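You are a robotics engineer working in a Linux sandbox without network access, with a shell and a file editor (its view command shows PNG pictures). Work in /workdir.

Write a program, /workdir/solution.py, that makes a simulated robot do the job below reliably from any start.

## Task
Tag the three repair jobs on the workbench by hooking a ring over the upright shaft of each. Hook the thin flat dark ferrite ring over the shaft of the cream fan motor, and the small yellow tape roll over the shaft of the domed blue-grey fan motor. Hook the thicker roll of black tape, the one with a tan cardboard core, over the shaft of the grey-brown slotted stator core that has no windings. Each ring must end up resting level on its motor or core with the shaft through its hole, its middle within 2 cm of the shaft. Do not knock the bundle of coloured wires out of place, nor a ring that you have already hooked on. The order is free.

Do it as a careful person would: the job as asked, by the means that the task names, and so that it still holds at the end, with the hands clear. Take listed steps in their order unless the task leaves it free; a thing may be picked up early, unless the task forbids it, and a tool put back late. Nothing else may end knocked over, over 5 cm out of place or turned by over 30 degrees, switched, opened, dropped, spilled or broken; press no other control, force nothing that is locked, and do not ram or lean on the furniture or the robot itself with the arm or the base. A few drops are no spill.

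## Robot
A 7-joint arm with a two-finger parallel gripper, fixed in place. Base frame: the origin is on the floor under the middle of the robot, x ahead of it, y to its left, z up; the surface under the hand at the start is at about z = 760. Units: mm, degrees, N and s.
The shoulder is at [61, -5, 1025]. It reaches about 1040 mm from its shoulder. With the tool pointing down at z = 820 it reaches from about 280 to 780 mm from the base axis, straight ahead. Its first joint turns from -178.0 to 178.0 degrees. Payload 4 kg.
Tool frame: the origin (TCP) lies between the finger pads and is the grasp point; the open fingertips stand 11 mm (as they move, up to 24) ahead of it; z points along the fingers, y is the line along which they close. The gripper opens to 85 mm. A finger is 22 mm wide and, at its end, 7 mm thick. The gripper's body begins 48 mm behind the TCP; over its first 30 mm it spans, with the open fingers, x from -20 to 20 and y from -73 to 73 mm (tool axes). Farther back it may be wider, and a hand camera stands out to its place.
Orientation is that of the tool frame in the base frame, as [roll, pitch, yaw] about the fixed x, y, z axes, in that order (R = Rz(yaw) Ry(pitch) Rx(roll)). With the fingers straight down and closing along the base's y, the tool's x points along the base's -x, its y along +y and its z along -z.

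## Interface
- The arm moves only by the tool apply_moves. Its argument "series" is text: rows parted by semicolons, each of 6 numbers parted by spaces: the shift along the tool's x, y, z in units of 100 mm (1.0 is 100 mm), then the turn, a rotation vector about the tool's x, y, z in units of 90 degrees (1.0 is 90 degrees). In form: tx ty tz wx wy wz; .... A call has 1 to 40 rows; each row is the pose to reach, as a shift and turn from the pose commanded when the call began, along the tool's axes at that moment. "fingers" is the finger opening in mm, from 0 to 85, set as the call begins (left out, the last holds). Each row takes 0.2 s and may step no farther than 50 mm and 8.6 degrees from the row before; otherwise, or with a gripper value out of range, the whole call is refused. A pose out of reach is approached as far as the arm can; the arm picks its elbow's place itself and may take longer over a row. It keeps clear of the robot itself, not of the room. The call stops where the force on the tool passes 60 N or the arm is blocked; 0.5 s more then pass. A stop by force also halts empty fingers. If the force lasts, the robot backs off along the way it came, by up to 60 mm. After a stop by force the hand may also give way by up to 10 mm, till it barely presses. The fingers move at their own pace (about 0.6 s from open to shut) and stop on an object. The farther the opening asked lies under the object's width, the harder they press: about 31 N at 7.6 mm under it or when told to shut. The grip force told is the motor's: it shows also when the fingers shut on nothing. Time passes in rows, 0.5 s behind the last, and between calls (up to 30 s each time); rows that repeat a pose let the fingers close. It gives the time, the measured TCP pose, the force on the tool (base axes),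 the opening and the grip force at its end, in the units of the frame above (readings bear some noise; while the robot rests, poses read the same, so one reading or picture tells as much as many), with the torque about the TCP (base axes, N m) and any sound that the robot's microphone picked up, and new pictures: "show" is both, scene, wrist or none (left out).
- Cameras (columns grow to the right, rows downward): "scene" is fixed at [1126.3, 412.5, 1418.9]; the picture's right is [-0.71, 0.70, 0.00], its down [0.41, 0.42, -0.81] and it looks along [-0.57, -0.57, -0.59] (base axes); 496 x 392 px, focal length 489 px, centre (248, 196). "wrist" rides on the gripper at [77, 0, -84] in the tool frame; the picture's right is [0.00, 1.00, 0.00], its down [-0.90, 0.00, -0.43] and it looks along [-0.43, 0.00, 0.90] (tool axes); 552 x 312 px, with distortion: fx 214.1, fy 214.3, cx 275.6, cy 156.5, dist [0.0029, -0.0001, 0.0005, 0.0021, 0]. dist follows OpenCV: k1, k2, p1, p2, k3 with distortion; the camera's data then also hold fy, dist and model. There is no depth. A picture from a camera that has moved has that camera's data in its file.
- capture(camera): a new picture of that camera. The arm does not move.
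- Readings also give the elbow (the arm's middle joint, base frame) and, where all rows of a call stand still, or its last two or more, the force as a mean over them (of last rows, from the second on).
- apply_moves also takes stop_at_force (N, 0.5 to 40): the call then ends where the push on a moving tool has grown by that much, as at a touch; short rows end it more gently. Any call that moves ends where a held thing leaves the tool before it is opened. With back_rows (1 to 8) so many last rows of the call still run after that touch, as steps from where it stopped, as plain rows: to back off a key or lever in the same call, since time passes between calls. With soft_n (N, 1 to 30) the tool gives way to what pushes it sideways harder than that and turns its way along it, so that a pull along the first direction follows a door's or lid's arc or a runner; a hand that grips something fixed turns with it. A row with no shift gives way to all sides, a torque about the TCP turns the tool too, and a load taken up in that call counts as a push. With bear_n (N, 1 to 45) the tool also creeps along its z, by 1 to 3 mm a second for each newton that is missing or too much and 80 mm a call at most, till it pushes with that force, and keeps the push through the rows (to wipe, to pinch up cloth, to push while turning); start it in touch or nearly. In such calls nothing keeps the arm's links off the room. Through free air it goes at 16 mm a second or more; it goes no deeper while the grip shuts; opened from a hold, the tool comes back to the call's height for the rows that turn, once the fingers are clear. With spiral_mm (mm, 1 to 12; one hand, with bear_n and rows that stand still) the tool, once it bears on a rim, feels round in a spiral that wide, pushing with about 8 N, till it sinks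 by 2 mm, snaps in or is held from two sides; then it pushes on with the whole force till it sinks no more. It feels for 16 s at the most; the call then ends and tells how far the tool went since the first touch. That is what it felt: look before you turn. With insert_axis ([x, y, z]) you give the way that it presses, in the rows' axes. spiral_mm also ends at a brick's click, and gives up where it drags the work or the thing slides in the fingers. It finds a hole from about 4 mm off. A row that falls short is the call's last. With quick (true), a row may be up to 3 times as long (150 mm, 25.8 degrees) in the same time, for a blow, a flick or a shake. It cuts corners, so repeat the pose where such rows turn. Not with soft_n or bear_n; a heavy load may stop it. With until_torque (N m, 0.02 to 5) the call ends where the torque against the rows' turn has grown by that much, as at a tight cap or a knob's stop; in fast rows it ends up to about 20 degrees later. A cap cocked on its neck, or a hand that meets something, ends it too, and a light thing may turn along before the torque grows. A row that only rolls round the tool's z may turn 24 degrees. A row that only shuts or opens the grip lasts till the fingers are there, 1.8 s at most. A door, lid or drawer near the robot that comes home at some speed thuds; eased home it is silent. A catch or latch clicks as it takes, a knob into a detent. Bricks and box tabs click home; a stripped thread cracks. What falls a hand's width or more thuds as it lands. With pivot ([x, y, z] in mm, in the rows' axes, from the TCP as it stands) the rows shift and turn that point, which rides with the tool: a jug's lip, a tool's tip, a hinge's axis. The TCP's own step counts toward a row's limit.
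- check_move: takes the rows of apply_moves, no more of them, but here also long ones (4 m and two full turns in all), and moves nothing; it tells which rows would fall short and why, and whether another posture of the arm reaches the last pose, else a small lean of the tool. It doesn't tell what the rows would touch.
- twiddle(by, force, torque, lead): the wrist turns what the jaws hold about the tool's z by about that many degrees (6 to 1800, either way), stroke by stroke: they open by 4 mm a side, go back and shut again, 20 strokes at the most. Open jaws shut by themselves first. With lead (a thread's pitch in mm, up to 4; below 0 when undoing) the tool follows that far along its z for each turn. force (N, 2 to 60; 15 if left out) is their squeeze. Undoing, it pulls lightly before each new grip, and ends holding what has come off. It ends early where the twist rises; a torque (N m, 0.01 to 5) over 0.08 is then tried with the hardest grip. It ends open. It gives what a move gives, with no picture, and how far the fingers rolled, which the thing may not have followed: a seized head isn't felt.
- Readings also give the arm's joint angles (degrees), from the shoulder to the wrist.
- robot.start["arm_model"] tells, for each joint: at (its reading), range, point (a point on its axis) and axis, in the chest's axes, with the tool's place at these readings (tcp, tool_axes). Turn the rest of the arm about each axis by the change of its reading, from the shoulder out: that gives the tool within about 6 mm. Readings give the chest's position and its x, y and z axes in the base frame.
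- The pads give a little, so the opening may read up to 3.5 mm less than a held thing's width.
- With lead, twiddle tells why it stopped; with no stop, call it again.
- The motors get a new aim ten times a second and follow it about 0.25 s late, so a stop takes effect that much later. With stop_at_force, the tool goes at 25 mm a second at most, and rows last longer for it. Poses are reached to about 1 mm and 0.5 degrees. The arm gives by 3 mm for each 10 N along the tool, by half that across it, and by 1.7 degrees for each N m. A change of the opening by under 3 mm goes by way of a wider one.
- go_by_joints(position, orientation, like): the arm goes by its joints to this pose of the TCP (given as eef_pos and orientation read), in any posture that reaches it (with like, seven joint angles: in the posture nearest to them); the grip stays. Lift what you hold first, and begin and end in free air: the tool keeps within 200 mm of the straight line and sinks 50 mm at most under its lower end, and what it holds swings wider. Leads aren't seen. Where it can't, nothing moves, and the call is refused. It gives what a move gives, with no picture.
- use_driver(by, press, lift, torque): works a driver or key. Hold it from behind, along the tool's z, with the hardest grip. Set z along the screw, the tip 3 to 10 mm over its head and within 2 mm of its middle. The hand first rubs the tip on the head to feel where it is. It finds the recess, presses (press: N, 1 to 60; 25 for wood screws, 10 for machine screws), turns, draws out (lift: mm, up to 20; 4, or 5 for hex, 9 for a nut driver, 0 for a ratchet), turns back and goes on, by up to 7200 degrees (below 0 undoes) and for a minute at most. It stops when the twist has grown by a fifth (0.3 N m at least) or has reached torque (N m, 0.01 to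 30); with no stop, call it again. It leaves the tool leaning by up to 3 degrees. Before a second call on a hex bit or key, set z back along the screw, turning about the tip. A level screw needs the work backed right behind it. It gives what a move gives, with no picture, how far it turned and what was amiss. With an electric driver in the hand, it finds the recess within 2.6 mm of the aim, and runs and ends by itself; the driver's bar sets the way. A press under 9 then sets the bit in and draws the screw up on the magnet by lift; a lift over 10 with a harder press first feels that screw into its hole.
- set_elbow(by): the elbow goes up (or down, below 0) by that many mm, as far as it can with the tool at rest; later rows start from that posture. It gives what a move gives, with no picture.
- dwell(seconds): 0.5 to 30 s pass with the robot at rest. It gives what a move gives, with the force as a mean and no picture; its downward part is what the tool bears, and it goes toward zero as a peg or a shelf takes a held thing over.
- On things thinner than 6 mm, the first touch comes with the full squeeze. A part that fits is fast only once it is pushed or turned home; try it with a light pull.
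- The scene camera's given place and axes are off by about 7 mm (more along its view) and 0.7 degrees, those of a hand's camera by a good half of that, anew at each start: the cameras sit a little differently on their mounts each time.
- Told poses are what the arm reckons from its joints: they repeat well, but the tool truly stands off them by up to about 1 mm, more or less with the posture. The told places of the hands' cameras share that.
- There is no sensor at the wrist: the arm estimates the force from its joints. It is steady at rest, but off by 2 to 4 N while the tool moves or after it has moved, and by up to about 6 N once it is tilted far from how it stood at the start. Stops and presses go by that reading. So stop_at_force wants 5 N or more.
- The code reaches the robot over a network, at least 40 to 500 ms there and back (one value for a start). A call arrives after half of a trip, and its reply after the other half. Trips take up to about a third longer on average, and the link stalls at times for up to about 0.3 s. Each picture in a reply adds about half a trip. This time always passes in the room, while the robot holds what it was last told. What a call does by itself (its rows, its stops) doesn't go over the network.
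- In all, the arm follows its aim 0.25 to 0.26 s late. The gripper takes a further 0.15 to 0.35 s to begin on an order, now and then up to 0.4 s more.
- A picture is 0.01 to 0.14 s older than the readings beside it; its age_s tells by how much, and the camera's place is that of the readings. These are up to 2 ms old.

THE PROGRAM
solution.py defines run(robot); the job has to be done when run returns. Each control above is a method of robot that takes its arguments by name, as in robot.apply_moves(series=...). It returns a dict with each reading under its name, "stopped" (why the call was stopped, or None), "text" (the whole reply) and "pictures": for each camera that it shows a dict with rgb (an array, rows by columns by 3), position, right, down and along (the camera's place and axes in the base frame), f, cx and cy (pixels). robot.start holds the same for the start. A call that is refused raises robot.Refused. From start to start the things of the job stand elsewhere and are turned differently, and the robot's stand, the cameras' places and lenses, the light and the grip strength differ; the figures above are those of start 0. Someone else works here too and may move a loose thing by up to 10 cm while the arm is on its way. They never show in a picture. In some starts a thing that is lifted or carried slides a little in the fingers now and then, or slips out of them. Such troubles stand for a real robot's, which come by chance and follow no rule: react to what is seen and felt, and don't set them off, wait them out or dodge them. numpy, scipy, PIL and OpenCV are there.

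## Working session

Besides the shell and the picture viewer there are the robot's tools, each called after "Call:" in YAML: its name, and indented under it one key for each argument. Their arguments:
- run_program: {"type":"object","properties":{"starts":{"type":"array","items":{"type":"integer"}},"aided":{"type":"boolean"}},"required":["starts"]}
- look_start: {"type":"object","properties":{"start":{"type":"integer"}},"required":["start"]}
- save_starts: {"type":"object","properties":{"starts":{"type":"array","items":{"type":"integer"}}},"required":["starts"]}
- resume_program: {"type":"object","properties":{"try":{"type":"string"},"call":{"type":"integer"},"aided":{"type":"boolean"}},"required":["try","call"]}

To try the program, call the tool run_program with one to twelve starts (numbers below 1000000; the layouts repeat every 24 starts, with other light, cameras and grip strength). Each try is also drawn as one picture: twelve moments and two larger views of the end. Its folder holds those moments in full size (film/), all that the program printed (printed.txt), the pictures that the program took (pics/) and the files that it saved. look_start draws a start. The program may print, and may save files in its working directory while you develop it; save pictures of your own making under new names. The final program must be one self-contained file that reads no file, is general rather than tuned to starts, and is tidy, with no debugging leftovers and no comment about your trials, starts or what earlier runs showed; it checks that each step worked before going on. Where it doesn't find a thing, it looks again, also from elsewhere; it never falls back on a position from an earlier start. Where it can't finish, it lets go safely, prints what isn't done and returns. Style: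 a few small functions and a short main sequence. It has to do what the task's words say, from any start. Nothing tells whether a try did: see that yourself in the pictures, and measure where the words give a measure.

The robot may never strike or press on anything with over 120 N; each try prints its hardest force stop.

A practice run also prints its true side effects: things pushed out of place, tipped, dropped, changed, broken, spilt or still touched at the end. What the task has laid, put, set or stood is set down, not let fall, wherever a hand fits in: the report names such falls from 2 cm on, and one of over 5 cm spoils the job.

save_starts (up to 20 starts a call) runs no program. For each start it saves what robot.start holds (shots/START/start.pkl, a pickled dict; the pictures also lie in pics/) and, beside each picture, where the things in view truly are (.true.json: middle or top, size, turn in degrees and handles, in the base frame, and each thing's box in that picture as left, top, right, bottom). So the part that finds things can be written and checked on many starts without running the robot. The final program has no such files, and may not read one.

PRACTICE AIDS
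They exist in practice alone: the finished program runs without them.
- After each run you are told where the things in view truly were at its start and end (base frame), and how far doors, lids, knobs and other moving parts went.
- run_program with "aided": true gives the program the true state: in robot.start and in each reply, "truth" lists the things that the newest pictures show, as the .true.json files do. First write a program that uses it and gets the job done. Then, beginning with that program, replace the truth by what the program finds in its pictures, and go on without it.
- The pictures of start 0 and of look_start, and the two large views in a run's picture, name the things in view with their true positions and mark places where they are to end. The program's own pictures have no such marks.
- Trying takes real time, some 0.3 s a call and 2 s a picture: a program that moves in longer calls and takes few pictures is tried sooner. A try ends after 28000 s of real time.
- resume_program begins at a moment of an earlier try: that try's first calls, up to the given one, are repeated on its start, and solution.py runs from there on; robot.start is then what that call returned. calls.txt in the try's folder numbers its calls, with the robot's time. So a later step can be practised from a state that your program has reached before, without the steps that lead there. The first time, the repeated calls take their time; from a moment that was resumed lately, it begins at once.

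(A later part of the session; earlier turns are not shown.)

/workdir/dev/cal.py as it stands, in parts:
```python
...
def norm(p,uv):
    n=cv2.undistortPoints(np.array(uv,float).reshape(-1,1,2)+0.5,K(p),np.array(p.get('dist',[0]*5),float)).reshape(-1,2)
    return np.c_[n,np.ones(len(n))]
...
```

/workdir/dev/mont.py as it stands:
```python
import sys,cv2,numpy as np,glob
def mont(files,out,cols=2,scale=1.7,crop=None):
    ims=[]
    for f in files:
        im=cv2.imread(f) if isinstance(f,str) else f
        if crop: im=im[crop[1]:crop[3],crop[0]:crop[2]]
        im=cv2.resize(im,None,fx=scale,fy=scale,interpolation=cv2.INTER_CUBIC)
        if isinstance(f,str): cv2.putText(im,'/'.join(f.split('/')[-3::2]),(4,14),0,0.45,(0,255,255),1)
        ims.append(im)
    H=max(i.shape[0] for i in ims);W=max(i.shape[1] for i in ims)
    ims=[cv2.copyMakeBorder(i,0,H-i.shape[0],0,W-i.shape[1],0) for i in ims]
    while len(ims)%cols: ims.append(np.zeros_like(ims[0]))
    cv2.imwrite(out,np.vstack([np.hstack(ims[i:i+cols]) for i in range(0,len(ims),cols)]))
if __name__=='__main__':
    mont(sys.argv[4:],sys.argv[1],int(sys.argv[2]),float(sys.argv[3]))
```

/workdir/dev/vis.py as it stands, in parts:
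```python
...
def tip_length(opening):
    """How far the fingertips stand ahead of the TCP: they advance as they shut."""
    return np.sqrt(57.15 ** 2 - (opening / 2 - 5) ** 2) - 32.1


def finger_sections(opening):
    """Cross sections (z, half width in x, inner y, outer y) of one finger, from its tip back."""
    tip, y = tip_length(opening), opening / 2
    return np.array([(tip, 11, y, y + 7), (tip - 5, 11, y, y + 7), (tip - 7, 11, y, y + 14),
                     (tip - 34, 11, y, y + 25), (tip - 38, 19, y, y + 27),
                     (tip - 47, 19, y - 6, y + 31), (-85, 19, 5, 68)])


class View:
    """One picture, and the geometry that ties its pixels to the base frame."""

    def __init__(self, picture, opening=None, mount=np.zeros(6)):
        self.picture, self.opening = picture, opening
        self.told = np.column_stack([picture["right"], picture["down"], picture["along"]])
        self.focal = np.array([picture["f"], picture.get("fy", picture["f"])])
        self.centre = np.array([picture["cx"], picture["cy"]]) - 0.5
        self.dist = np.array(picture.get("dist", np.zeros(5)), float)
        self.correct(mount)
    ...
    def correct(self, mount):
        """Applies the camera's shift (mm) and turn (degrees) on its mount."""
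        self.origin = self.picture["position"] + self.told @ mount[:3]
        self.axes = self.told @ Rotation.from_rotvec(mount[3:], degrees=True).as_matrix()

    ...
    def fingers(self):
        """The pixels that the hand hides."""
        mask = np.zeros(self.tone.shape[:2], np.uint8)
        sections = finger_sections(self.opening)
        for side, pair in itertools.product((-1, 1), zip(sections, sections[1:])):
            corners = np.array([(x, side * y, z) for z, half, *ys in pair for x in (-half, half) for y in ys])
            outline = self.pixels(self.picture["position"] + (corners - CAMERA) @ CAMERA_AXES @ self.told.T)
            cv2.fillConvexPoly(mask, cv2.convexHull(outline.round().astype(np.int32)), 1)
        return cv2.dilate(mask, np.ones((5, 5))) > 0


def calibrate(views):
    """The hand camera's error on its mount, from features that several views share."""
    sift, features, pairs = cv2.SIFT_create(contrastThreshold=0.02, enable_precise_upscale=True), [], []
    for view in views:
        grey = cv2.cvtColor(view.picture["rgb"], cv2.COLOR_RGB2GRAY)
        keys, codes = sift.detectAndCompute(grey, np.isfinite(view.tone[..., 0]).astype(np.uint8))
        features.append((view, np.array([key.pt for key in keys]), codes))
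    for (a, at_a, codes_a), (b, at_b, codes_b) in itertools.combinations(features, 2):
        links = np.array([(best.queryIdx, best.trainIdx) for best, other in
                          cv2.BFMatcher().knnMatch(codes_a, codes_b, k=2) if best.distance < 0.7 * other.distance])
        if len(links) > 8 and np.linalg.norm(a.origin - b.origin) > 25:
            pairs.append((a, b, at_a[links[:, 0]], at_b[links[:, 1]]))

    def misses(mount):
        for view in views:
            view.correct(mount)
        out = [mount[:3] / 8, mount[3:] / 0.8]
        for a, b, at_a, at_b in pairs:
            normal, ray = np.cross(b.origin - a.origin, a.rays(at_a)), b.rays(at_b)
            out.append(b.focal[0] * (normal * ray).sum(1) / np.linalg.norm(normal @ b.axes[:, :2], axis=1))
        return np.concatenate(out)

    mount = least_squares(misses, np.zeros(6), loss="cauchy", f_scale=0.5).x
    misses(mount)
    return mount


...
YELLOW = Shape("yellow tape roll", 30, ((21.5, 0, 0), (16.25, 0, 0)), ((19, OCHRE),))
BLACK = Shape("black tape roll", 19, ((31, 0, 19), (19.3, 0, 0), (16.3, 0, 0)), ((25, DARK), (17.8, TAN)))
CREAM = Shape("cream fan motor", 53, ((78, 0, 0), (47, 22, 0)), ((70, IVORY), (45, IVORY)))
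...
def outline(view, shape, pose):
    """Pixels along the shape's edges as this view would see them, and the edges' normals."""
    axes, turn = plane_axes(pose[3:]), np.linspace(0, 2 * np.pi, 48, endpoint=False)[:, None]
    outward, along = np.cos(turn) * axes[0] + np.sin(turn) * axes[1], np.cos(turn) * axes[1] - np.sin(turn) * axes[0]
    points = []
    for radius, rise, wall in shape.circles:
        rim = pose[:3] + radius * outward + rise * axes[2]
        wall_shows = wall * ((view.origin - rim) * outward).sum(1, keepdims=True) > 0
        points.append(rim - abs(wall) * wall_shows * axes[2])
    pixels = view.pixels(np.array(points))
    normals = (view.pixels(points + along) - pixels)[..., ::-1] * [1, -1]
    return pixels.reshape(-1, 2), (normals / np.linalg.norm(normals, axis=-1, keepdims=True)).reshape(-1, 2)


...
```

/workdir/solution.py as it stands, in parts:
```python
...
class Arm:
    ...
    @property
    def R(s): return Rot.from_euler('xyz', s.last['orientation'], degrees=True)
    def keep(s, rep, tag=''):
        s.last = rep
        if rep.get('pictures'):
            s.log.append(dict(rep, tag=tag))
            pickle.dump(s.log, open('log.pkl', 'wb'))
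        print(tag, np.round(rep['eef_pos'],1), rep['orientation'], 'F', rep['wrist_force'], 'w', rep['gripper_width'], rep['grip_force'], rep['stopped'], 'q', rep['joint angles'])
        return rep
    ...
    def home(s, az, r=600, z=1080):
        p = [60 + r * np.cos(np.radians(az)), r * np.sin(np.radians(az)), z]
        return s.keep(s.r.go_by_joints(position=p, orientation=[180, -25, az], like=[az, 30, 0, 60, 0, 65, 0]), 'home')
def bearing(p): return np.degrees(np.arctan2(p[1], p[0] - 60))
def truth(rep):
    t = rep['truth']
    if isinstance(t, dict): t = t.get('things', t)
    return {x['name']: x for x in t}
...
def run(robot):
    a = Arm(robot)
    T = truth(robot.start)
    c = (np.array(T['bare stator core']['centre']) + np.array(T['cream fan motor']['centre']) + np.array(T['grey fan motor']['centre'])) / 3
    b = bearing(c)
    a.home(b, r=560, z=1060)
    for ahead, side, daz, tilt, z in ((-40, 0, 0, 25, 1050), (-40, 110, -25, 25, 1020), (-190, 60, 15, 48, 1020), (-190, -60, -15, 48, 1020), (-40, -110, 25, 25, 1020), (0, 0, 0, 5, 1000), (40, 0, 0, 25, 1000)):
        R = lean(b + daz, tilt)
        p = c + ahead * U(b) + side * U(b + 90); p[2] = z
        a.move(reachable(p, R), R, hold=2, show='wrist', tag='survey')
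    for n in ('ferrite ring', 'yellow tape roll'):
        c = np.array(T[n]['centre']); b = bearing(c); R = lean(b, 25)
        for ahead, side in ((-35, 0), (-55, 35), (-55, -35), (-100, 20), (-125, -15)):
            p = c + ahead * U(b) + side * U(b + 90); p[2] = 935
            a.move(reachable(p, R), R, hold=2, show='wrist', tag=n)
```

```bash
cd /workdir; cp solution.py dev/collect_old.py; cat > dev/main.py <<'E'
"""Hooks three rings over the shafts of two fan motors and a stator core."""
import itertools
from dataclasses import dataclass

import cv2
import numpy as np
from scipy import ndimage, signal
from scipy.optimize import least_squares
from scipy.spatial.transform import Rotation

UP = np.array([0.0, 0.0, 1.0])
BENCH, CLEAR = 762.0, 955.0  # heights of the work surface and of the TCP in transit
SHOULDER, REACH, WRIST = np.array([60.0, 0.0, 1025.0]), 725.0, 309.5
CAMERA = np.array([77.0, 0.0, -84.0])
CAMERA_AXES = Rotation.from_euler("YZ", [-25.5, 90], degrees=True).as_matrix()
PLAY, SQUEEZE = 10.0, 12.0  # finger opening over and under a ring's width
ROOMY, TIGHT = 8.0, 3.0  # clearance of the hand that is ample, and the least allowed
LEVEL = ((0, 0),)

# Places to look from: ahead of and beside the target, turn, tilt and height of the hand.
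SURVEY = ((-40, 0, 0, 25, 1050), (-40, 110, -45, 25, 1020), (-150, 60, 20, 38, 1020), (-150, -60, -20, 38, 1020),
          (-40, -110, 45, 25, 1020), (0, 0, 0, 5, 1000), (40, 0, 0, 25, 1000))
CLOSE_UP = tuple((ahead, side, 0, 25, 945) for ahead, side in ((-55, 0), (-55, 35), (-55, -35), (-90, 5), (-20, -5)))


@dataclass(frozen=True)
class Shape:
    """A round thing, placed by a pose: the middle of its top face and two slopes in degrees.

    Circles are (radius, rise over that face, depth of the dark wall under it: negative if it faces
    in). Bands are (radius, colour) on that face. Seat and shaft are rises over it, too.
    """
    name: str
    height: float
    circles: tuple
    bands: tuple
    seat: float = 0
    shaft: float = 0
    slots: int = 0

    @property
    def radius(self):
        return self.circles[0][0]


# Colours are logarithms: green against the picture's mean, red over green, green over blue.
DARK, TAN, OCHRE = (-0.3, 0.01, 0.02), (0.1, 0.10, 0.17), (0.1, 0.16, 0.32)
IVORY, SLATE, BROWN = (0.45, 0.10, 0.23), (0.1, -0.07, 0.02), (-0.1, 0.13, 0.13)
FERRITE = Shape("ferrite ring", 8, ((31.5, 0, 8), (13.4, 0, -8)), ((18.5, DARK), (26, DARK)))
YELLOW = Shape("yellow tape roll", 30, ((21.5, 0, 0), (16.6, 0, 0)), ((19, OCHRE),))
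BLACK = Shape("black tape roll", 19, ((31, 0, 19), (20.4, 0, 0), (17.2, 0, 0)), ((26, DARK), (18.8, TAN)))
CREAM = Shape("cream fan motor", 54, ((78, 0, 0), (47, 22, 0)), ((70, IVORY), (45, IVORY)), seat=48, shaft=81)
GREY = Shape("blue-grey fan motor", 54, ((83, 0, 0), (66, 3, 0), (51, 19, 0)), ((74, SLATE), (45, SLATE)),
             seat=40, shaft=80)
STATOR = Shape("stator core", 86, ((50, 0, 0), (33.5, 0, 0)), ((25, BROWN), (47, BROWN)), shaft=43, slots=14)
JOBS = {FERRITE: CREAM, YELLOW: GREY, BLACK: STATOR}


class Setback(Exception):
    """A step did not work."""


# ---------------------------------------------------------------- geometry

def heading(azimuth):
    return np.stack([np.cos(np.radians(azimuth)), np.sin(np.radians(azimuth)), 0 * azimuth], -1)


def bearing(point):
    return np.degrees(np.arctan2(point[1] - SHOULDER[1], point[0] - SHOULDER[0]))


def apart(a, b):
    return np.hypot(a[0] - b[0], a[1] - b[1])


def circle(radius, count=48):
    return radius * heading(np.arange(count) * 360 / count)


def sloped(slopes):
    return Rotation.from_rotvec([*slopes, 0], degrees=True)


def lean(azimuth, tilt):
    """Fingers down and tilted toward the azimuth, with the camera on that side."""
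    return Rotation.from_euler("xyz", [180, -tilt, azimuth], degrees=True)


def within_reach(position, rotation):
    """The position, drawn in toward the robot as far as the arm's length demands."""
    wrist = position - rotation.apply([0, 0, WRIST]) - SHOULDER
    excess = np.hypot(*wrist[:2]) - np.sqrt(REACH ** 2 - wrist[2] ** 2)
    return position - max(excess, 0) * heading(bearing(wrist + SHOULDER))


def tip_length(opening):
    """How far the fingertips stand ahead of the TCP: they advance as they shut."""
    return np.sqrt(57.15 ** 2 - (opening / 2 - 5) ** 2) - 32.1


def finger_sections(opening):
    """Cross sections (z, half width in x, inner y, outer y) of one finger, from its tip back."""
    tip, y = tip_length(opening), opening / 2
    return np.array([(tip, 11, y, y + 7), (tip - 5, 11, y, y + 7), (tip - 7, 11, y, y + 14),
                     (tip - 34, 11, y, y + 25), (tip - 38, 19, y, y + 27),
                     (tip - 47, 19, y - 6, y + 31), (-85, 19, 5, 68)])


def hand_points(opening):
    """Points on the fingers, the gripper's body and the camera, in the tool frame."""
    sections = finger_sections(opening)
    sections = np.vstack([np.linspace(a, b, int((a[0] - b[0]) / 5) + 2) for a, b in zip(sections, sections[1:])])
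    fingers = [(x, side * y, z) for z, half, inner, outer in sections for side in (-1, 1)
               for x in np.linspace(-half, half, 4) for y in np.linspace(inner, outer, 3)]
    body = [circle(39 if z > -140 else 50, 24) + z * UP for z in range(-80, -200, -12)]
    camera = [CAMERA + (x, y, 5) for x in (-30, -15, 0, 15) for y in range(-50, 51, 10)]
    return np.vstack([fingers, *body, camera])


def hand_pose(pose, azimuth, tilt, opening, depth):
    """The hand's pose that has the fingertips' lower corners so deep under the middle of a ring."""
    rotation = sloped(pose[3:]) * lean(azimuth, tilt)
    corner = pose[:3] - sloped(pose[3:]).apply(4 * heading(azimuth) + depth * UP)
    return corner - rotation.apply([-11, 0, tip_length(opening)]), rotation


# ---------------------------------------------------------------- pictures

class View:
    """One picture, and the geometry that ties its pixels to the base frame."""

    def __init__(self, picture, opening=None, mount=np.zeros(6)):
        self.picture = picture
        self.told = np.column_stack([picture["right"], picture["down"], picture["along"]])
        self.focal = np.array([picture["f"], picture.get("fy", picture["f"])])
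        self.centre = np.array([picture["cx"], picture["cy"]]) - 0.5
        self.dist = np.array(picture.get("dist", np.zeros(5)), float)
        self.correct(mount)
        self.tone = cv2.GaussianBlur(np.log(picture["rgb"].astype(np.float32) + 20), (0, 0), 0.7)
        if opening is not None:
            self.tone[self.fingers(opening)] = np.nan
        self.tone -= np.nanmean(self.tone)

    def correct(self, mount):
        """Applies the camera's shift (mm) and turn (degrees) on its mount."""
        self.origin = self.picture["position"] + self.told @ mount[:3]
        self.axes = self.told @ Rotation.from_rotvec(mount[3:], degrees=True).as_matrix()

    def bend(self, flat):
        (k1, k2, p1, p2, _), x, y = self.dist, flat[..., 0], flat[..., 1]
        r2 = x * x + y * y
        radial = (k1 + k2 * r2) * r2 + 2 * p1 * y + 2 * p2 * x
        return np.stack([x * radial + p2 * r2, y * radial + p1 * r2], -1)

    def pixels(self, points):
        local = (points - self.origin) @ self.axes
        flat = local[..., :2] / np.maximum(local[..., 2:], 1)
        return (flat + self.bend(flat)) * self.focal + self.centre

    def rays(self, pixels):
        flat = (pixels - self.centre) / self.focal
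        return (flat - self.bend(flat)) @ self.axes[:, :2].T + self.axes[:, 2]

    def read(self, pixels):
        """The tones at a grid of pixels; NaN where they are out of sight."""
        return cv2.remap(self.tone, pixels.astype(np.float32), None, cv2.INTER_LINEAR, borderValue=(np.nan,) * 4)

    def fingers(self, opening):
        """The pixels that the hand hides."""
        mask = np.zeros(self.tone.shape[:2], np.uint8)
        sections = finger_sections(opening)
        for side, pair in itertools.product((-1, 1), zip(sections, sections[1:])):
            corners = np.array([(x, side * y, z) for z, half, *ys in pair for x in (-half, half) for y in ys])
            outline = self.pixels(self.picture["position"] + (corners - CAMERA) @ CAMERA_AXES @ self.told.T)
            cv2.fillConvexPoly(mask, cv2.convexHull(outline.round().astype(np.int32)), 1)
        return cv2.dilate(mask, np.ones((5, 5))) > 0


def calibrate(views):
    """The hand camera's error on its mount, from features that several views share."""
    sift, features, pairs = cv2.SIFT_create(contrastThreshold=0.02, enable_precise_upscale=True), [], []
    for view in views:
        grey = cv2.cvtColor(view.picture["rgb"], cv2.COLOR_RGB2GRAY)
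        keys, codes = sift.detectAndCompute(grey, np.isfinite(view.tone[..., 0]).astype(np.uint8))
        if len(keys) > 8:
            features.append((view, np.array([key.pt for key in keys]), codes))
    for (a, at_a, codes_a), (b, at_b, codes_b) in itertools.combinations(features, 2):
        links = np.array([(best.queryIdx, best.trainIdx) for best, other in
                          cv2.BFMatcher().knnMatch(codes_a, codes_b, k=2) if best.distance < 0.7 * other.distance])
        if len(links) > 8 and np.linalg.norm(a.origin - b.origin) > 25:
            pairs.append((a, b, at_a[links[:, 0]], at_b[links[:, 1]]))

    def misses(mount):
        for view in views:
            view.correct(mount)
        out = [mount[:3] / 8, mount[3:] / 0.8]
        for a, b, at_a, at_b in pairs:
            normal, ray = np.cross(b.origin - a.origin, a.rays(at_a)), b.rays(at_b)
            out.append(b.focal[0] * (normal * ray).sum(1) / np.linalg.norm(normal @ b.axes[:, :2], axis=1))
        return np.concatenate(out)

    mount = least_squares(misses, np.zeros(6), loss="cauchy", f_scale=0.5).x
    misses(mount)
    return mount


# ---------------------------------------------------------------- finding round things

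def grain(image):
    """The direction of edges, as complex numbers of twice the angle."""
    dy, dx = np.gradient(image, axis=(0, 1))
    return ((dx + 1j * dy) ** 2).sum(-1) * (1 / ((dx * dx + dy * dy).sum(-1) + 0.008))


def colour_match(image, colour):
    red, green, blue = np.moveaxis(image, -1, 0)
    return np.exp(-0.5 * (((green - colour[0]) / 0.5) ** 2 + ((red - green - colour[1]) / 0.09) ** 2
                          + ((green - blue - colour[2]) / 0.11) ** 2))


def likeness(views, shape, pose, span, cell):
    """The best score of the shape within the span around a pose and in its plane, and that pose."""
    axes, rim = sloped(pose[3:]).as_matrix().T, int(shape.radius / cell) + 4
    steps = np.arange(-int(span / cell) - rim, int(span / cell) + rim + 1) * cell
    plane = pose[:3] + steps[None, :, None] * axes[0] + steps[:, None, None] * axes[1]
    x, y = np.meshgrid(*[np.arange(-rim, rim + 1) * cell] * 2)

    def around(images, radius, waves=0):
        mean = np.nansum(images, 0) / np.maximum(np.isfinite(images).sum(0), len(images) / 2)
        band = np.exp(-0.5 * ((np.hypot(x, y) - radius) / (0.7 * cell)) ** 2)
        return signal.correlate(mean, band / band.sum() * np.exp(1j * waves * np.arctan2(y, x)), "valid", "fft")

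    flats = {rise: [view.read(view.pixels(plane + rise * axes[2])) for view in views]
             for rise in {rise for _, rise, _ in shape.circles}}
    if shape.slots:
        edges = [4 * abs(around([flat[..., 1] for flat in flats[0]], 0.78 * shape.radius, shape.slots))]
    else:
        grains = {rise: [grain(flat) for flat in flats[rise]] for rise in flats}
        edges = [around(grains[rise], radius, 2).real for radius, rise, _ in shape.circles]
    colours = [around([colour_match(flat, colour) for flat in flats[0]], radius).real for radius, colour in shape.bands]
    score = np.prod([np.prod(np.maximum(cues, 0), 0) ** (1 / len(cues)) for cues in (edges, colours)], 0)
    row, column = np.unravel_index(score.argmax(), score.shape)
    return score[row, column], np.r_[plane[row + rim, column + rim], pose[3:]]


def outline(view, shape, pose):
    """Pixels along the shape's edges as this view would see them, and the edges' normals."""
    outward, axis = sloped(pose[3:]).apply(circle(1)), sloped(pose[3:]).apply(UP)
    points = []
    for radius, rise, wall in shape.circles:
        rim = pose[:3] + radius * outward + rise * axis
        wall_shows = wall * ((view.origin - rim) * outward).sum(1, keepdims=True) > 0
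        points.append(rim - abs(wall) * wall_shows * axis)
    pixels = view.pixels(np.array(points))
    normals = (view.pixels(points + np.cross(axis, outward)) - pixels)[..., ::-1] * [1, -1]
    return pixels.reshape(-1, 2), (normals / np.linalg.norm(normals, axis=-1, keepdims=True)).reshape(-1, 2)


def nearest_edges(view, pixels, normals, window):
    """The picture's edges next to these pixels, and their weights: NaN where out of sight."""
    steps = np.arange(-6, 6.01, 0.2)
    profile = view.read(pixels[:, None] + steps[:, None] * normals[:, None])
    strength = np.linalg.norm(ndimage.gaussian_filter1d(profile, 2, axis=1, order=1), axis=2)
    known = np.nan_to_num(strength)
    peaks = known * (known == ndimage.maximum_filter1d(known, 5, axis=1))
    best = (peaks * np.exp(-0.5 * (steps / window) ** 2)).argmax(1)
    weights = np.minimum(peaks[np.arange(len(best)), best] / 0.024, 1) + 0 * strength[:, len(steps) // 2]
    return pixels + steps[best, None] * normals, normals, weights


def refine(views, shape, guess):
    """Fits the pose to the pictures' edges; also gives the share of the outline that agrees."""
    pose, stiffness = guess, np.array([0.01, 0.01, 0.05] + [50 if shape.shaft else 0.15] * 2)
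    for window in (2.5, 1.5, 1.0):
        at, normals, weights = map(np.concatenate, zip(*[
            nearest_edges(view, *outline(view, shape, pose), window) for view in views]))
        seen = np.isfinite(weights)

        def misses(trial):
            return ((np.vstack([outline(view, shape, trial)[0] for view in views]) - at) * normals).sum(1)[seen]

        pose = least_squares(lambda trial: np.r_[weights[seen] * np.arcsinh(misses(trial) / 0.4),
                                                 stiffness * (trial - guess)],
                             pose, loss="soft_l1", xtol=1e-5, ftol=1e-3).x
    return ((abs(misses(pose)) < 1) * weights[seen]).sum() / max(seen.sum(), len(seen) / 3), pose


def find(views, shape, near, span, tops, slopes=LEVEL):
    """The shape's pose within the span around a point, trying these heights and slopes; or None."""
    score, pose = max((likeness(views, shape, np.r_[near[:2], top, slope], span, 2.0)
                       for top, slope in itertools.product(tops, slopes)), key=lambda fit: fit[0])
    share, pose = refine(views, shape, pose)
    note("find", shape.name, score, share, pose)  # DEV
    least_score, least_share = (0.12, 0.45) if shape.shaft else (0.22, 0.6)
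    return pose if score > least_score and share > least_share else None


def seek(views, shape, near, span):
    """Looks for the shape on the bench, and for a ring also on top of or leaning on other things."""
    top = BENCH + shape.height
    pose = find(views, shape, near, span, [top] if shape.shaft else [top, top + 9])
    if pose is None and not shape.shaft:
        pose = find(views, shape, near, span, np.arange(top, 915, 9), LEVEL + tuple(circle(24, 6)[:, :2]))
    return pose


# ---------------------------------------------------------------- free space

def smooth_costs(costs):
    """Sums each pixel's cost for each height with those of its neighbours along four directions."""
    total = np.zeros_like(costs)
    for axis, way in itertools.product((0, 1), (1, -1)):
        lines, sums = np.moveaxis(costs, axis, 0)[::way], np.moveaxis(total, axis, 0)[::way]
        path = lines[0]
        for line, line_sum in zip(lines, sums):
            path = path - path.min(1, keepdims=True)
            path = line + np.minimum(np.minimum(path, ndimage.minimum_filter1d(path, 3, axis=1) + 0.03), 0.35)
            line_sum += path
    return total


def surface(views):
    """The points that the first view shows, by stereo with the others."""
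    first, levels = views[0], np.arange(BENCH - 8, BENCH + 145, 2.5)
    rows, columns = np.indices(first.tone.shape[:2])
    rays = first.rays(np.stack([columns, rows], -1))

    def at(height):
        return first.origin + rays * ((height - first.origin[2]) / rays[..., 2])[..., None]

    def mismatches(points):
        gaps = [view.read(view.pixels(points)) - first.tone for view in views[1:]]
        return [abs(gap - 0.8 * cv2.GaussianBlur(np.nan_to_num(gap), (0, 0), 4)).sum(2) for gap in gaps]

    costs = [np.sort([cv2.blur(np.minimum(np.nan_to_num(gap, nan=0.15), 0.2), (3, 3))
                      for gap in mismatches(at(level))], 0)[:2].mean(0) for level in levels]
    points = at(ndimage.median_filter(levels[smooth_costs(np.stack(costs, -1)).argmin(2)], 3))
    return points[(np.isfinite(mismatches(points)).sum(0) > 1) & (np.isfinite(mismatches(at(BENCH))).sum(0) > 1)]


class Space:
    """The room around a ring that lies, or is to lie, at a pose."""
    CELL, SIZE = 2.0, (180, 180, 110)

    def __init__(self, points, ring, pose, places):
        self.corner = np.r_[pose[:2] - self.CELL * self.SIZE[0] / 2, BENCH]
        cells = ((points - self.corner)[:, :2] / self.CELL).round().astype(int)
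        inside = ((cells >= 0) & (cells < self.SIZE[:2])).all(1)
        heights, grid = np.zeros(self.SIZE[:2]), np.indices(self.SIZE[:2]) * self.CELL + self.corner[:2, None, None]
        np.maximum.at(heights, tuple(cells[inside].T), points[inside, 2])
        heights = ndimage.grey_opening(ndimage.grey_closing(heights, 3), 2)
        for post in places.keys() & JOBS.values():
            for radius, rise, _ in (*post.circles, (8, post.shaft, 0)):
                heights = np.maximum(heights, (apart(grid, places[post]) < radius) * (places[post][2] + rise))
        heights[(apart(grid, pose) < ring.radius + 4) | (heights < pose[2] - ring.height + 7)] = 0
        free = heights[..., None] < BENCH + np.arange(self.SIZE[2]) * self.CELL
        self.heights = heights  # DEV
        self.distance = ndimage.distance_transform_edt(free, self.CELL) - self.CELL / 2

    def clearance(self, points):
        cells = (points.reshape(-1, 3) - self.corner) / self.CELL
        return ndimage.map_coordinates(self.distance, cells.T, order=1, mode="nearest").min()

    def hand_clearance(self, hand, position, rotation, straight):
        """The clearance on the way down to a pose whose last stretch is straight down; -inf if too far."""
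        if apart(position, within_reach(position + straight * UP, rotation)) > 0.5:
            return -np.inf
        path = np.array([within_reach(position + rise * UP, rotation) for rise in (0, 20, 50, 100)])
        return self.clearance(rotation.apply(hand) + path[:, None])


def grip_depth(ring):
    return min(ring.height - 1, 16)


def best_azimuths(space, ring, pose, straight):
    """For each tilt of the hand, the (merit, azimuth) with which it best comes down around the ring."""
    hand, best = hand_points(2 * ring.radius + PLAY), {}
    for tilt, turn in itertools.product(range(10, 41, 5), range(-100, 101, 5)):
        azimuth = bearing(pose) + turn
        room = space.hand_clearance(hand, *hand_pose(pose, azimuth, tilt, 2 * ring.radius, grip_depth(ring)), straight)
        merit = min(room, ROOMY) + 0.1 * min(room, 2 * ROOMY) - abs(turn) / 100 - abs(tilt - 15) / 20
        best[tilt] = max(best.get(tilt, (-np.inf, 0)), (merit, azimuth))
    return best


def plan_grip(space, ring, pose, placings):
    """The (merit, azimuth, tilt) of the best grip whose tilt also suits the shaft."""
    picks = best_azimuths(space, ring, pose, straight=15)
    tilt = max(picks, key=lambda tilt: min(picks[tilt][0], placings[tilt][0]) + 0.1 * (picks[tilt][0] + placings[tilt][0]))
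    return *picks[tilt], tilt


def plan_drag(space, ring, pose, placings):
    """The (merit, azimuth, way) of the best pull that brings a hemmed-in ring into the open."""
    hand, options = hand_points(0), [(-np.inf, 0, 0)]
    for azimuth, length in itertools.product(bearing(pose) + np.arange(-50, 51, 10), (45, 65)):
        position, rotation = hand_pose(pose, azimuth, 30, 0, 4.5)
        path = -np.linspace(0, length, 6)[:, None] * heading(azimuth)
        room = min(min(space.hand_clearance(hand, position + shift, rotation, 15) for shift in path),
                   space.clearance(pose[:3] - 3 * UP + circle(ring.radius) + path[1:, None]) + TIGHT)
        if room > TIGHT:
            merit = plan_grip(space, ring, pose + np.r_[path[-1], 0, 0], placings)[0]
            options.append((min(merit, room) + 0.1 * (merit + min(room, 2 * ROOMY)), azimuth, length))
    return max(options)


def seat_pose(points, ring, post, place):
    """Where the ring is to lie: around the shaft, but shunning what stands close beside it."""
    pose = place + np.r_[(post.seat + ring.height) * UP, 0, 0]
    away = place[:2] - points[points[:, 2] > place[2] + post.seat + 15, :2]
    distance = np.linalg.norm(away, axis=1)
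    away = away[(distance > 16) & (distance < ring.radius + 12)]
    note("beside", len(away), away.mean(0) if len(away) else 0)  # DEV
    if len(away) > 250:
        pose[:2] += (ring.circles[-1][0] - 11) * away.mean(0) / np.linalg.norm(away.mean(0))
    return pose


# ---------------------------------------------------------------- the arm

class Arm:
    """The robot's moves in the base frame, and its newest readings."""

    def __init__(self, robot):
        self.robot, self.mount = robot, None
        self.update(robot.start)

    def update(self, reply):
        self.reply, self.position = reply, np.array(reply["eef_pos"], float)
        self.rotation = Rotation.from_euler("xyz", reply["orientation"], degrees=True)

    def face(self, point):
        """Takes up an elbow-up posture toward the point, with the camera on the far side."""
        azimuth = float(bearing(point))
        self.update(self.robot.go_by_joints(position=(SHOULDER + 560 * heading(azimuth) + 40 * UP).tolist(),
                                            orientation=[180, -25, azimuth], like=[azimuth, 30, 0, 60, 0, 65, 0]))

    def glide(self, position, rotation=None, step=40, hold=1, **options):
        """Moves toward a pose as directly as the arm's reach allows; tells whether it was not stopped."""
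        back = self.rotation.inv()
        shift = position - self.position
        turn = np.zeros(3) if rotation is None else (back * rotation).as_rotvec(degrees=True)
        count = min(int(max(np.linalg.norm(shift) / step, np.linalg.norm(turn) / 6)) + 1, 40 - hold)
        rows = []
        for share in np.minimum(np.arange(1, count + hold + 1) / count, 1):
            turned = self.rotation * Rotation.from_rotvec(share * turn, degrees=True)
            goal = within_reach(self.position + share * shift, turned)
            rows.append(" ".join(f"{n:.5f}" for n in (*back.apply(goal - self.position) / 100, *share * turn / 90)))
        self.update(self.robot.apply_moves(series="; ".join(rows), **options))
        return not self.reply["stopped"]

    def move(self, position, rotation=None, **options):
        if not self.glide(position, rotation, **options):
            raise Setback(self.reply["stopped"])

    def lower(self, position, rotation, step):
        """Feels its way down to a pose, and gives the height that is left where it meets something."""
        self.glide(position, rotation, step=step, stop_at_force=6)
        return self.position[2] - position[2]

    def rise(self, height=CLEAR):
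        if self.position[2] < height - 20:
            self.move(np.r_[self.position[:2], height], step=20)

    def travel(self, position, rotation, height=CLEAR, **options):
        """Goes up, and across to the spot over a position."""
        self.rise(height)
        self.move(within_reach(np.r_[position[:2], height], rotation), rotation, step=30, **options)

    def set_fingers(self, opening):
        self.move(self.position, hold=4, fingers=opening)

    def holds(self, ring):
        return abs(self.reply["gripper_width"] - 2 * ring.radius + 1) < 4 and self.reply["grip_force"] > 8

    def look(self, position, rotation, **options):
        self.move(within_reach(position, rotation), rotation, step=30, hold=2, show="wrist", **options)
        return View(self.reply["pictures"]["wrist"], self.reply["gripper_width"],
                    np.zeros(6) if self.mount is None else self.mount)

    def look_around(self, point, spots):
        self.rise()
        azimuth = bearing(point)
        return [self.look(np.r_[point[:2], height] + ahead * heading(azimuth) + side * heading(azimuth + 90),
                          lean(azimuth + turn, tilt), fingers=85) for ahead, side, turn, tilt, height in spots]


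# ---------------------------------------------------------------- knowing where things are

class Bench:
    """Where the motors, the core and the rings were last seen."""

    def __init__(self, arm):
        self.arm, self.places = arm, {}
        scene = View(arm.reply["pictures"]["scene"])
        aim = scene.origin + scene.axes[:, 2] * (BENCH - scene.origin[2]) / scene.axes[2, 2]
        self.middle = np.median([likeness([scene], post, np.r_[aim[:2], BENCH + post.height, 0, 0], 600, 3.0)[1][:3]
                                 for post in JOBS.values()], 0)

    def survey(self, wanted):
        """Looks over the bench from above, and farther afield until the wanted thing is found."""
        for ahead, side in ((-30, 0), (-60, 220), (-60, -220), (-220, 0)):
            centre = self.middle + ahead * heading(bearing(self.middle)) + side * heading(bearing(self.middle) + 90)
            views = self.arm.look_around(centre, SURVEY)
            if self.arm.mount is None:
                self.arm.mount = calibrate(views)
                note("mount", self.arm.mount)  # DEV
            for shape in (*JOBS, *JOBS.values()):
                if shape not in self.places and (pose := seek(views, shape, centre, 350)) is not None:
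                    self.places[shape] = pose
            if wanted in self.places:
                return
        raise Setback(f"the {wanted.name} is nowhere to be seen")

    def inspect(self, shape, spots=CLOSE_UP):
        """Measures a thing's pose from right above it, following it if it has moved; gives the views."""
        for _ in range(4):
            if shape not in self.places:
                self.survey(shape)
            last = self.places.pop(shape)
            views = self.arm.look_around(last, spots)
            pose = find(views, shape, last, 20, [last[2]], [last[3:]])
            pose = seek(views, shape, last, 150) if pose is None else pose
            if pose is not None:
                self.places[shape] = pose
                if apart(pose, last) < 25:
                    return views
        raise Setback(f"the {shape.name} could not be measured")

    def is_hooked(self, ring):
        """Whether the ring is seen to rest level on its seat, around the shaft."""
        post = JOBS[ring]
        views = self.inspect(post, CLOSE_UP[:3])
        place = self.places[post]
        top = place[2] + post.seat + ring.height
        pose = find(views, ring, place, 20, [top - 4, top + 4])
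        if pose is None:
            return False
        self.places[ring] = pose
        return apart(pose, place) < 12 and abs(pose[2] - top) < 10 and np.hypot(*pose[3:]) < 12


# ---------------------------------------------------------------- handling the rings

def approach(arm, ring, pose, azimuth, tilt, opening, depth):
    """Brings the fingertips down at a ring after a last look at it; gives its pose as then seen."""
    position, rotation = hand_pose(pose, azimuth, tilt, opening, depth)
    arm.travel(position, rotation, fingers=opening)
    above = within_reach(position + 70 * UP, rotation)
    seen = find([arm.look(above, rotation)], ring, pose, 10, [pose[2]], [pose[3:]])
    if seen is None or apart(seen, pose) > 5:
        raise Setback(f"the {ring.name} has moved")
    pose = np.r_[seen[:2], pose[2:]]
    position, rotation = hand_pose(pose, azimuth, tilt, opening, depth)
    if arm.lower(position + 10 * UP, rotation, step=5) > 5 or arm.lower(position, rotation, step=1.5) > 7:
        raise Setback(f"the fingers met something over the {ring.name}")
    return pose


def drag(arm, ring, pose, azimuth, length):
    """Slides a ring back with the corner of the shut fingers in its hole; gives its new pose."""
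    approach(arm, ring, pose, azimuth, 30, 0, 4.5)
    way = -length * heading(azimuth)
    arm.glide(arm.position + way - 4 * heading(azimuth), step=4, stop_at_force=8)
    arm.move(arm.position + 3 * heading(azimuth) + 15 * UP)
    return pose + np.r_[way, 0, 0]


def pick(arm, ring, pose, azimuth, tilt):
    """Takes a ring by its outside, a thin one after touching its support; gives it in the tool frame."""
    width = 2 * ring.radius
    pose = approach(arm, ring, pose, azimuth, tilt, width + PLAY, min(ring.height + 3, grip_depth(ring) + 4))
    advance = arm.rotation.apply([0, 0, tip_length(width) - tip_length(width + PLAY)])
    arm.move(arm.position - advance + 0.8 * UP)
    arm.set_fingers(width - SQUEEZE)
    if not arm.holds(ring):
        raise Setback(f"the fingers missed the {ring.name}")
    return arm.rotation.inv().apply(pose[:3] - arm.position) * [1, 0, 1]


def measure_grip(arm, view, ring, held):
    """The held ring's place in the tool frame, as the picture shows it."""
    guess = arm.position + arm.rotation.apply(held)
    pose = find([view], ring, guess, 16, guess[2] + np.array([-8, -3, 2]))
    if pose is None or not arm.holds(ring) or np.hypot(*pose[3:]) > 16:
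        raise Setback(f"the {ring.name} has slipped in the fingers")
    return arm.rotation.inv().apply(pose[:3] - arm.position)


def place_on_shaft(arm, ring, held, post, place, seat, rotation):
    """Carries the ring over the shaft and feels it down onto its seat."""
    hover = np.r_[seat[:2], place[2] + post.shaft + ring.height + 12]
    arm.travel(hover - rotation.apply(held), rotation, height=hover[2] - rotation.apply(held)[2] + 20)
    for nudge in (np.zeros(3), np.zeros(3), *circle(3, 4)):
        view = arm.look(hover - rotation.apply(held), rotation)
        held = measure_grip(arm, view, ring, held)
        seen = find([view], post, place, 20, [place[2]])
        if seen is None or apart(seen, place) > 6:
            raise Setback(f"the {post.name} has moved")
        arm.move(hover + nudge - rotation.apply(held) - 4 * UP, rotation)
        left = arm.lower(seat[:3] + nudge - rotation.apply(held) - 8 * UP, rotation, step=2.5)
        note("left", left, held)  # DEV
        if left < 18:
            return
    raise Setback(f"the {ring.name} does not go down over the shaft")


def let_go(arm, ring):
    arm.set_fingers(2 * ring.radius + PLAY)
    arm.rise()


def put_back(arm, position, rotation):
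    """Sets the held ring down where it was taken."""
    arm.travel(position, rotation, height=CLEAR + 15)
    arm.move(position + 40 * UP, rotation, step=20)
    arm.lower(position - 3 * UP, rotation, step=2.5)


def make_room(arm, bench, ring, placings):
    """Finds a grip on the ring with room for the hand, pulling the ring into the open if need be."""
    for _ in range(3):
        points, pose = surface(bench.inspect(ring)), bench.places[ring]
        if np.hypot(*pose[3:]) < 7:
            pose[3:] = 0
        space = Space(points, ring, pose, bench.places)
        merit, azimuth, tilt = plan_grip(space, ring, pose, placings)
        note("grip", merit, azimuth, tilt, placings[tilt], space=space)  # DEV
        if merit < ROOMY - 3 and pose[2] - ring.height < BENCH + 6:
            better, *pull = plan_drag(space, ring, pose, placings)
            note("drag", better, pull)  # DEV
            if better > merit + 2:
                bench.places[ring] = drag(arm, ring, pose, *pull)
                continue
        if merit > 0:
            return pose, azimuth, tilt
    raise Setback(f"there is no room to take the {ring.name}")


def hook(arm, bench, ring):
    """Takes one ring and sets it over its shaft."""
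    post = JOBS[ring]
    points, place = surface(bench.inspect(post)), bench.places[post]
    seat = seat_pose(points, ring, post, place)
    space = Space(points, ring, seat, bench.places)
    placings = best_azimuths(space, ring, seat, straight=post.shaft - post.seat + 10)
    note("placings", [(t, *v) for t, v in placings.items()], space=space)  # DEV
    pose, azimuth, tilt = make_room(arm, bench, ring, placings)
    held = pick(arm, ring, pose, azimuth, tilt)
    taken_at = arm.position, arm.rotation
    try:
        place_on_shaft(arm, ring, held, post, place, seat, lean(placings[tilt][1], tilt))
    except Setback:
        if arm.holds(ring):
            put_back(arm, *taken_at)
        raise
    finally:
        bench.places[ring] = np.r_[arm.position + arm.rotation.apply(held), 0, 0]
        let_go(arm, ring)


def finish(arm, bench, ring):
    """Works at one job until its ring is seen in place; gives the number of goes, None if it failed."""
    for goes in range(6):
        try:
            if bench.is_hooked(ring):
                return goes
            hook(arm, bench, ring)
        except (Setback, arm.robot.Refused) as setback:
            print(f"{ring.name}: {setback}")
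    return None


def run(robot):
    arm = Arm(robot)
    bench = Bench(arm)
    arm.face(bench.middle)
    for _ in range(3):
        goes = {ring: finish(arm, bench, ring) for ring in JOBS}
        if not any(goes.values()):
            break
    arm.glide(np.r_[arm.position[:2], CLEAR + 100])
    for ring, post in JOBS.items():
        if goes[ring] is None:
            print(f"Not done: the {ring.name} is not on the {post.name}.")
E
cat > dev/debug.py <<'E'


# ---- development only
import pickle as _pk, time as _time
_LOG = {"calls": [], "notes": []}
def _fmt(a):
    if isinstance(a, str): return a
    try: return np.array2string(np.array(a, float), precision=2, suppress_small=True, max_line_width=400).replace("\n", "")
    except Exception: return repr(a)
def note(*args, space=None):
    line = "#%d " % len(_LOG["calls"]) + " ".join(_fmt(a) for a in args)
    _LOG["notes"].append(line)
    if space is not None:
        im = cv2.applyColorMap(np.clip((space.heights[::-1, ::-1] - 750) * 1.7, 0, 255).astype("u1"), cv2.COLORMAP_TURBO)
        cv2.imwrite("space_%03d.png" % len(_LOG["calls"]), cv2.resize(im, None, fx=2, fy=2, interpolation=0))
class _Proxy:
    def __init__(s, robot): s._r = robot; s.start = robot.start; s.Refused = robot.Refused; _LOG["start"] = dict(robot.start)
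    def __getattr__(s, name):
        def call(**kw):
            rep = getattr(s._r, name)(**kw)
            _LOG["calls"].append((name, kw, dict(rep)))
            if "stop_at_force" in kw or rep["stopped"] or kw.get("fingers", 85) != 85:
                note("   at", rep["eef_pos"], rep["orientation"], "F", rep["wrist_force"], "w", rep["gripper_width"], rep["grip_force"], str(rep["stopped"])[:90])
            return rep
        return call
_run = run
def run(robot):
    t = _time.process_time()
    try: _run(_Proxy(robot))
    finally:
        note("cpu", _time.process_time() - t)
        _pk.dump(_LOG, open("log.pkl", "wb")); open("notes.txt", "w").write("\n".join(_LOG["notes"]) + "\n")
E
cat > dev/build.sh <<'E'
#!/bin/sh
cd /workdir
if [ "$1" = final ]; then grep -v '# DEV$' dev/main.py > solution.py; else cat dev/main.py dev/debug.py > solution.py; fi
python3 -c "import ast;ast.parse(open('solution.py').read())" && wc -l solution.py
E
sh dev/build.sh
cat > dev/t6.py <<'E'
import sys,time; sys.path.insert(0,'dev'); sys.path.insert(0,'.')
from solution import *; import solution as S; from data import *
np.set_printoptions(suppress=True,precision=2,linewidth=200)
import os; 
for s in (3,23):
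    L=log(f'007_start{s}'); V=[View(l['pictures']['wrist'],l['gripper_width']) for l in L]
    m=calibrate(V[:7]); V=[View(l['pictures']['wrist'],l['gripper_width'],m) for l in L]
    c=np.array(truth(s)['grey fan motor']['centre']); t=time.time()
    places={sh:seek(V[:7],sh,c,350) for sh in (*JOBS,*JOBS.values())}; print('seek',time.time()-t)
    pose=find(V[7:12],FERRITE,places[FERRITE],20,[771]); pose[3:]=0; t=time.time()
    pts=surface(V[7:12]); print('surf',time.time()-t); t=time.time()
    sp=Space(pts,FERRITE,pose,places); print('space',time.time()-t); t=time.time()
    pl={t:(9,0) for t in range(10,41,5)}
    print(best_azimuths(sp,FERRITE,pose,15),time.time()-t); t=time.time()
    print(plan_drag(sp,FERRITE,pose,pl),time.time()-t)
    cv2.imwrite(f'v/s{s}.png',cv2.resize(cv2.applyColorMap(np.clip((sp.heights[::-1, ::-1] - 750) * 1.7, 0, 255).astype("u1"), cv2.COLORMAP_TURBO),None,fx=3,fy=3,interpolation=0))
print('\n'.join(S._LOG['notes']))
E
python3 dev/t6.py 2>&1 | sed 's/np.float64//g'; python3 dev/mont.py v/a.png 2 1.0 v/s3.png v/s23.png
```

```text
719 solution.py
seek 5.268859386444092
surf 8.373895645141602
space 0.5291266441345215
{10: ((-1.3500000000000003), (22.703025088257952)), 15: ((-1.1000000000000003), (22.703025088257952)), 20: ((-1.3500000000000003), (22.703025088257952)), 25: ((-1.6000000000000003), (22.703025088257952)), 30: ((-1.8500000000000003), (22.703025088257952)), 35: ((-2.1000000000000005), (22.703025088257952)), 40: ((-2.3500000000000005), (22.703025088257952))} 0.2879176139831543
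(-inf, 0, 0) 0.16759395599365234
seek 5.630618095397949
surf 9.192840337753296
space 0.5307741165161133
{10: (-inf, (126.15787451898339)), 15: ((-1.1000000000000003), (26.157874518983384)), 20: ((-1.3500000000000003), (26.157874518983384)), 25: ((-1.6000000000000003), (26.157874518983384)), 30: ((-1.8500000000000003), (26.157874518983384)), 35: ((-2.1000000000000005), (26.157874518983384)), 40: ((-2.3500000000000005), (26.157874518983384))} 0.17702770233154297
(-inf, 0, 0) 0.1452324390411377
#0 find ferrite ring 0.57 0.93 [753.61 290.66 769.    -0.53   0.67]
#0 find yellow tape roll 0.6 1. [859.06 236.2  799.87   1.42  -0.18]
#0 find black tape roll 0.71 1. [610.07 167.12 780.51   0.17  -0.38]
#0 find cream fan motor 0.28 0.73 [777.2    3.56 813.71  -0.01  -0.  ]
#0 find blue-grey fan motor 0.48 0.82 [750.91 169.41 813.25  -0.    -0.  ]
#0 find stator core 0.88 0.72 [588.77 349.91 846.15   0.    -0.  ]
#0 find ferrite ring 0.62 0.98 [754.14 290.41 769.89  -0.11   1.79]
#0 find ferrite ring 0.53 0.86 [753.9  340.9  770.36   0.76   2.29]
#0 find yellow tape roll 0.65 0.82 [859.46 287.03 801.97   1.33   3.31]
#0 find black tape roll 0.69 0.9 [594.35 204.96 780.11   1.69  -2.3 ]
#0 find cream fan motor 0.27 0.65 [777.36  54.54 814.87  -0.01  -0.01]
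#0 find blue-grey fan motor 0.48 0.78 [750.93 219.71 814.29   0.01  -0.01]
#0 find stator core 0.82 0.59 [588.61 398.71 848.65   0.    -0.  ]
#0 find ferrite ring 0.6 0.88 [754.13 340.92 769.19   0.09   0.19]
```

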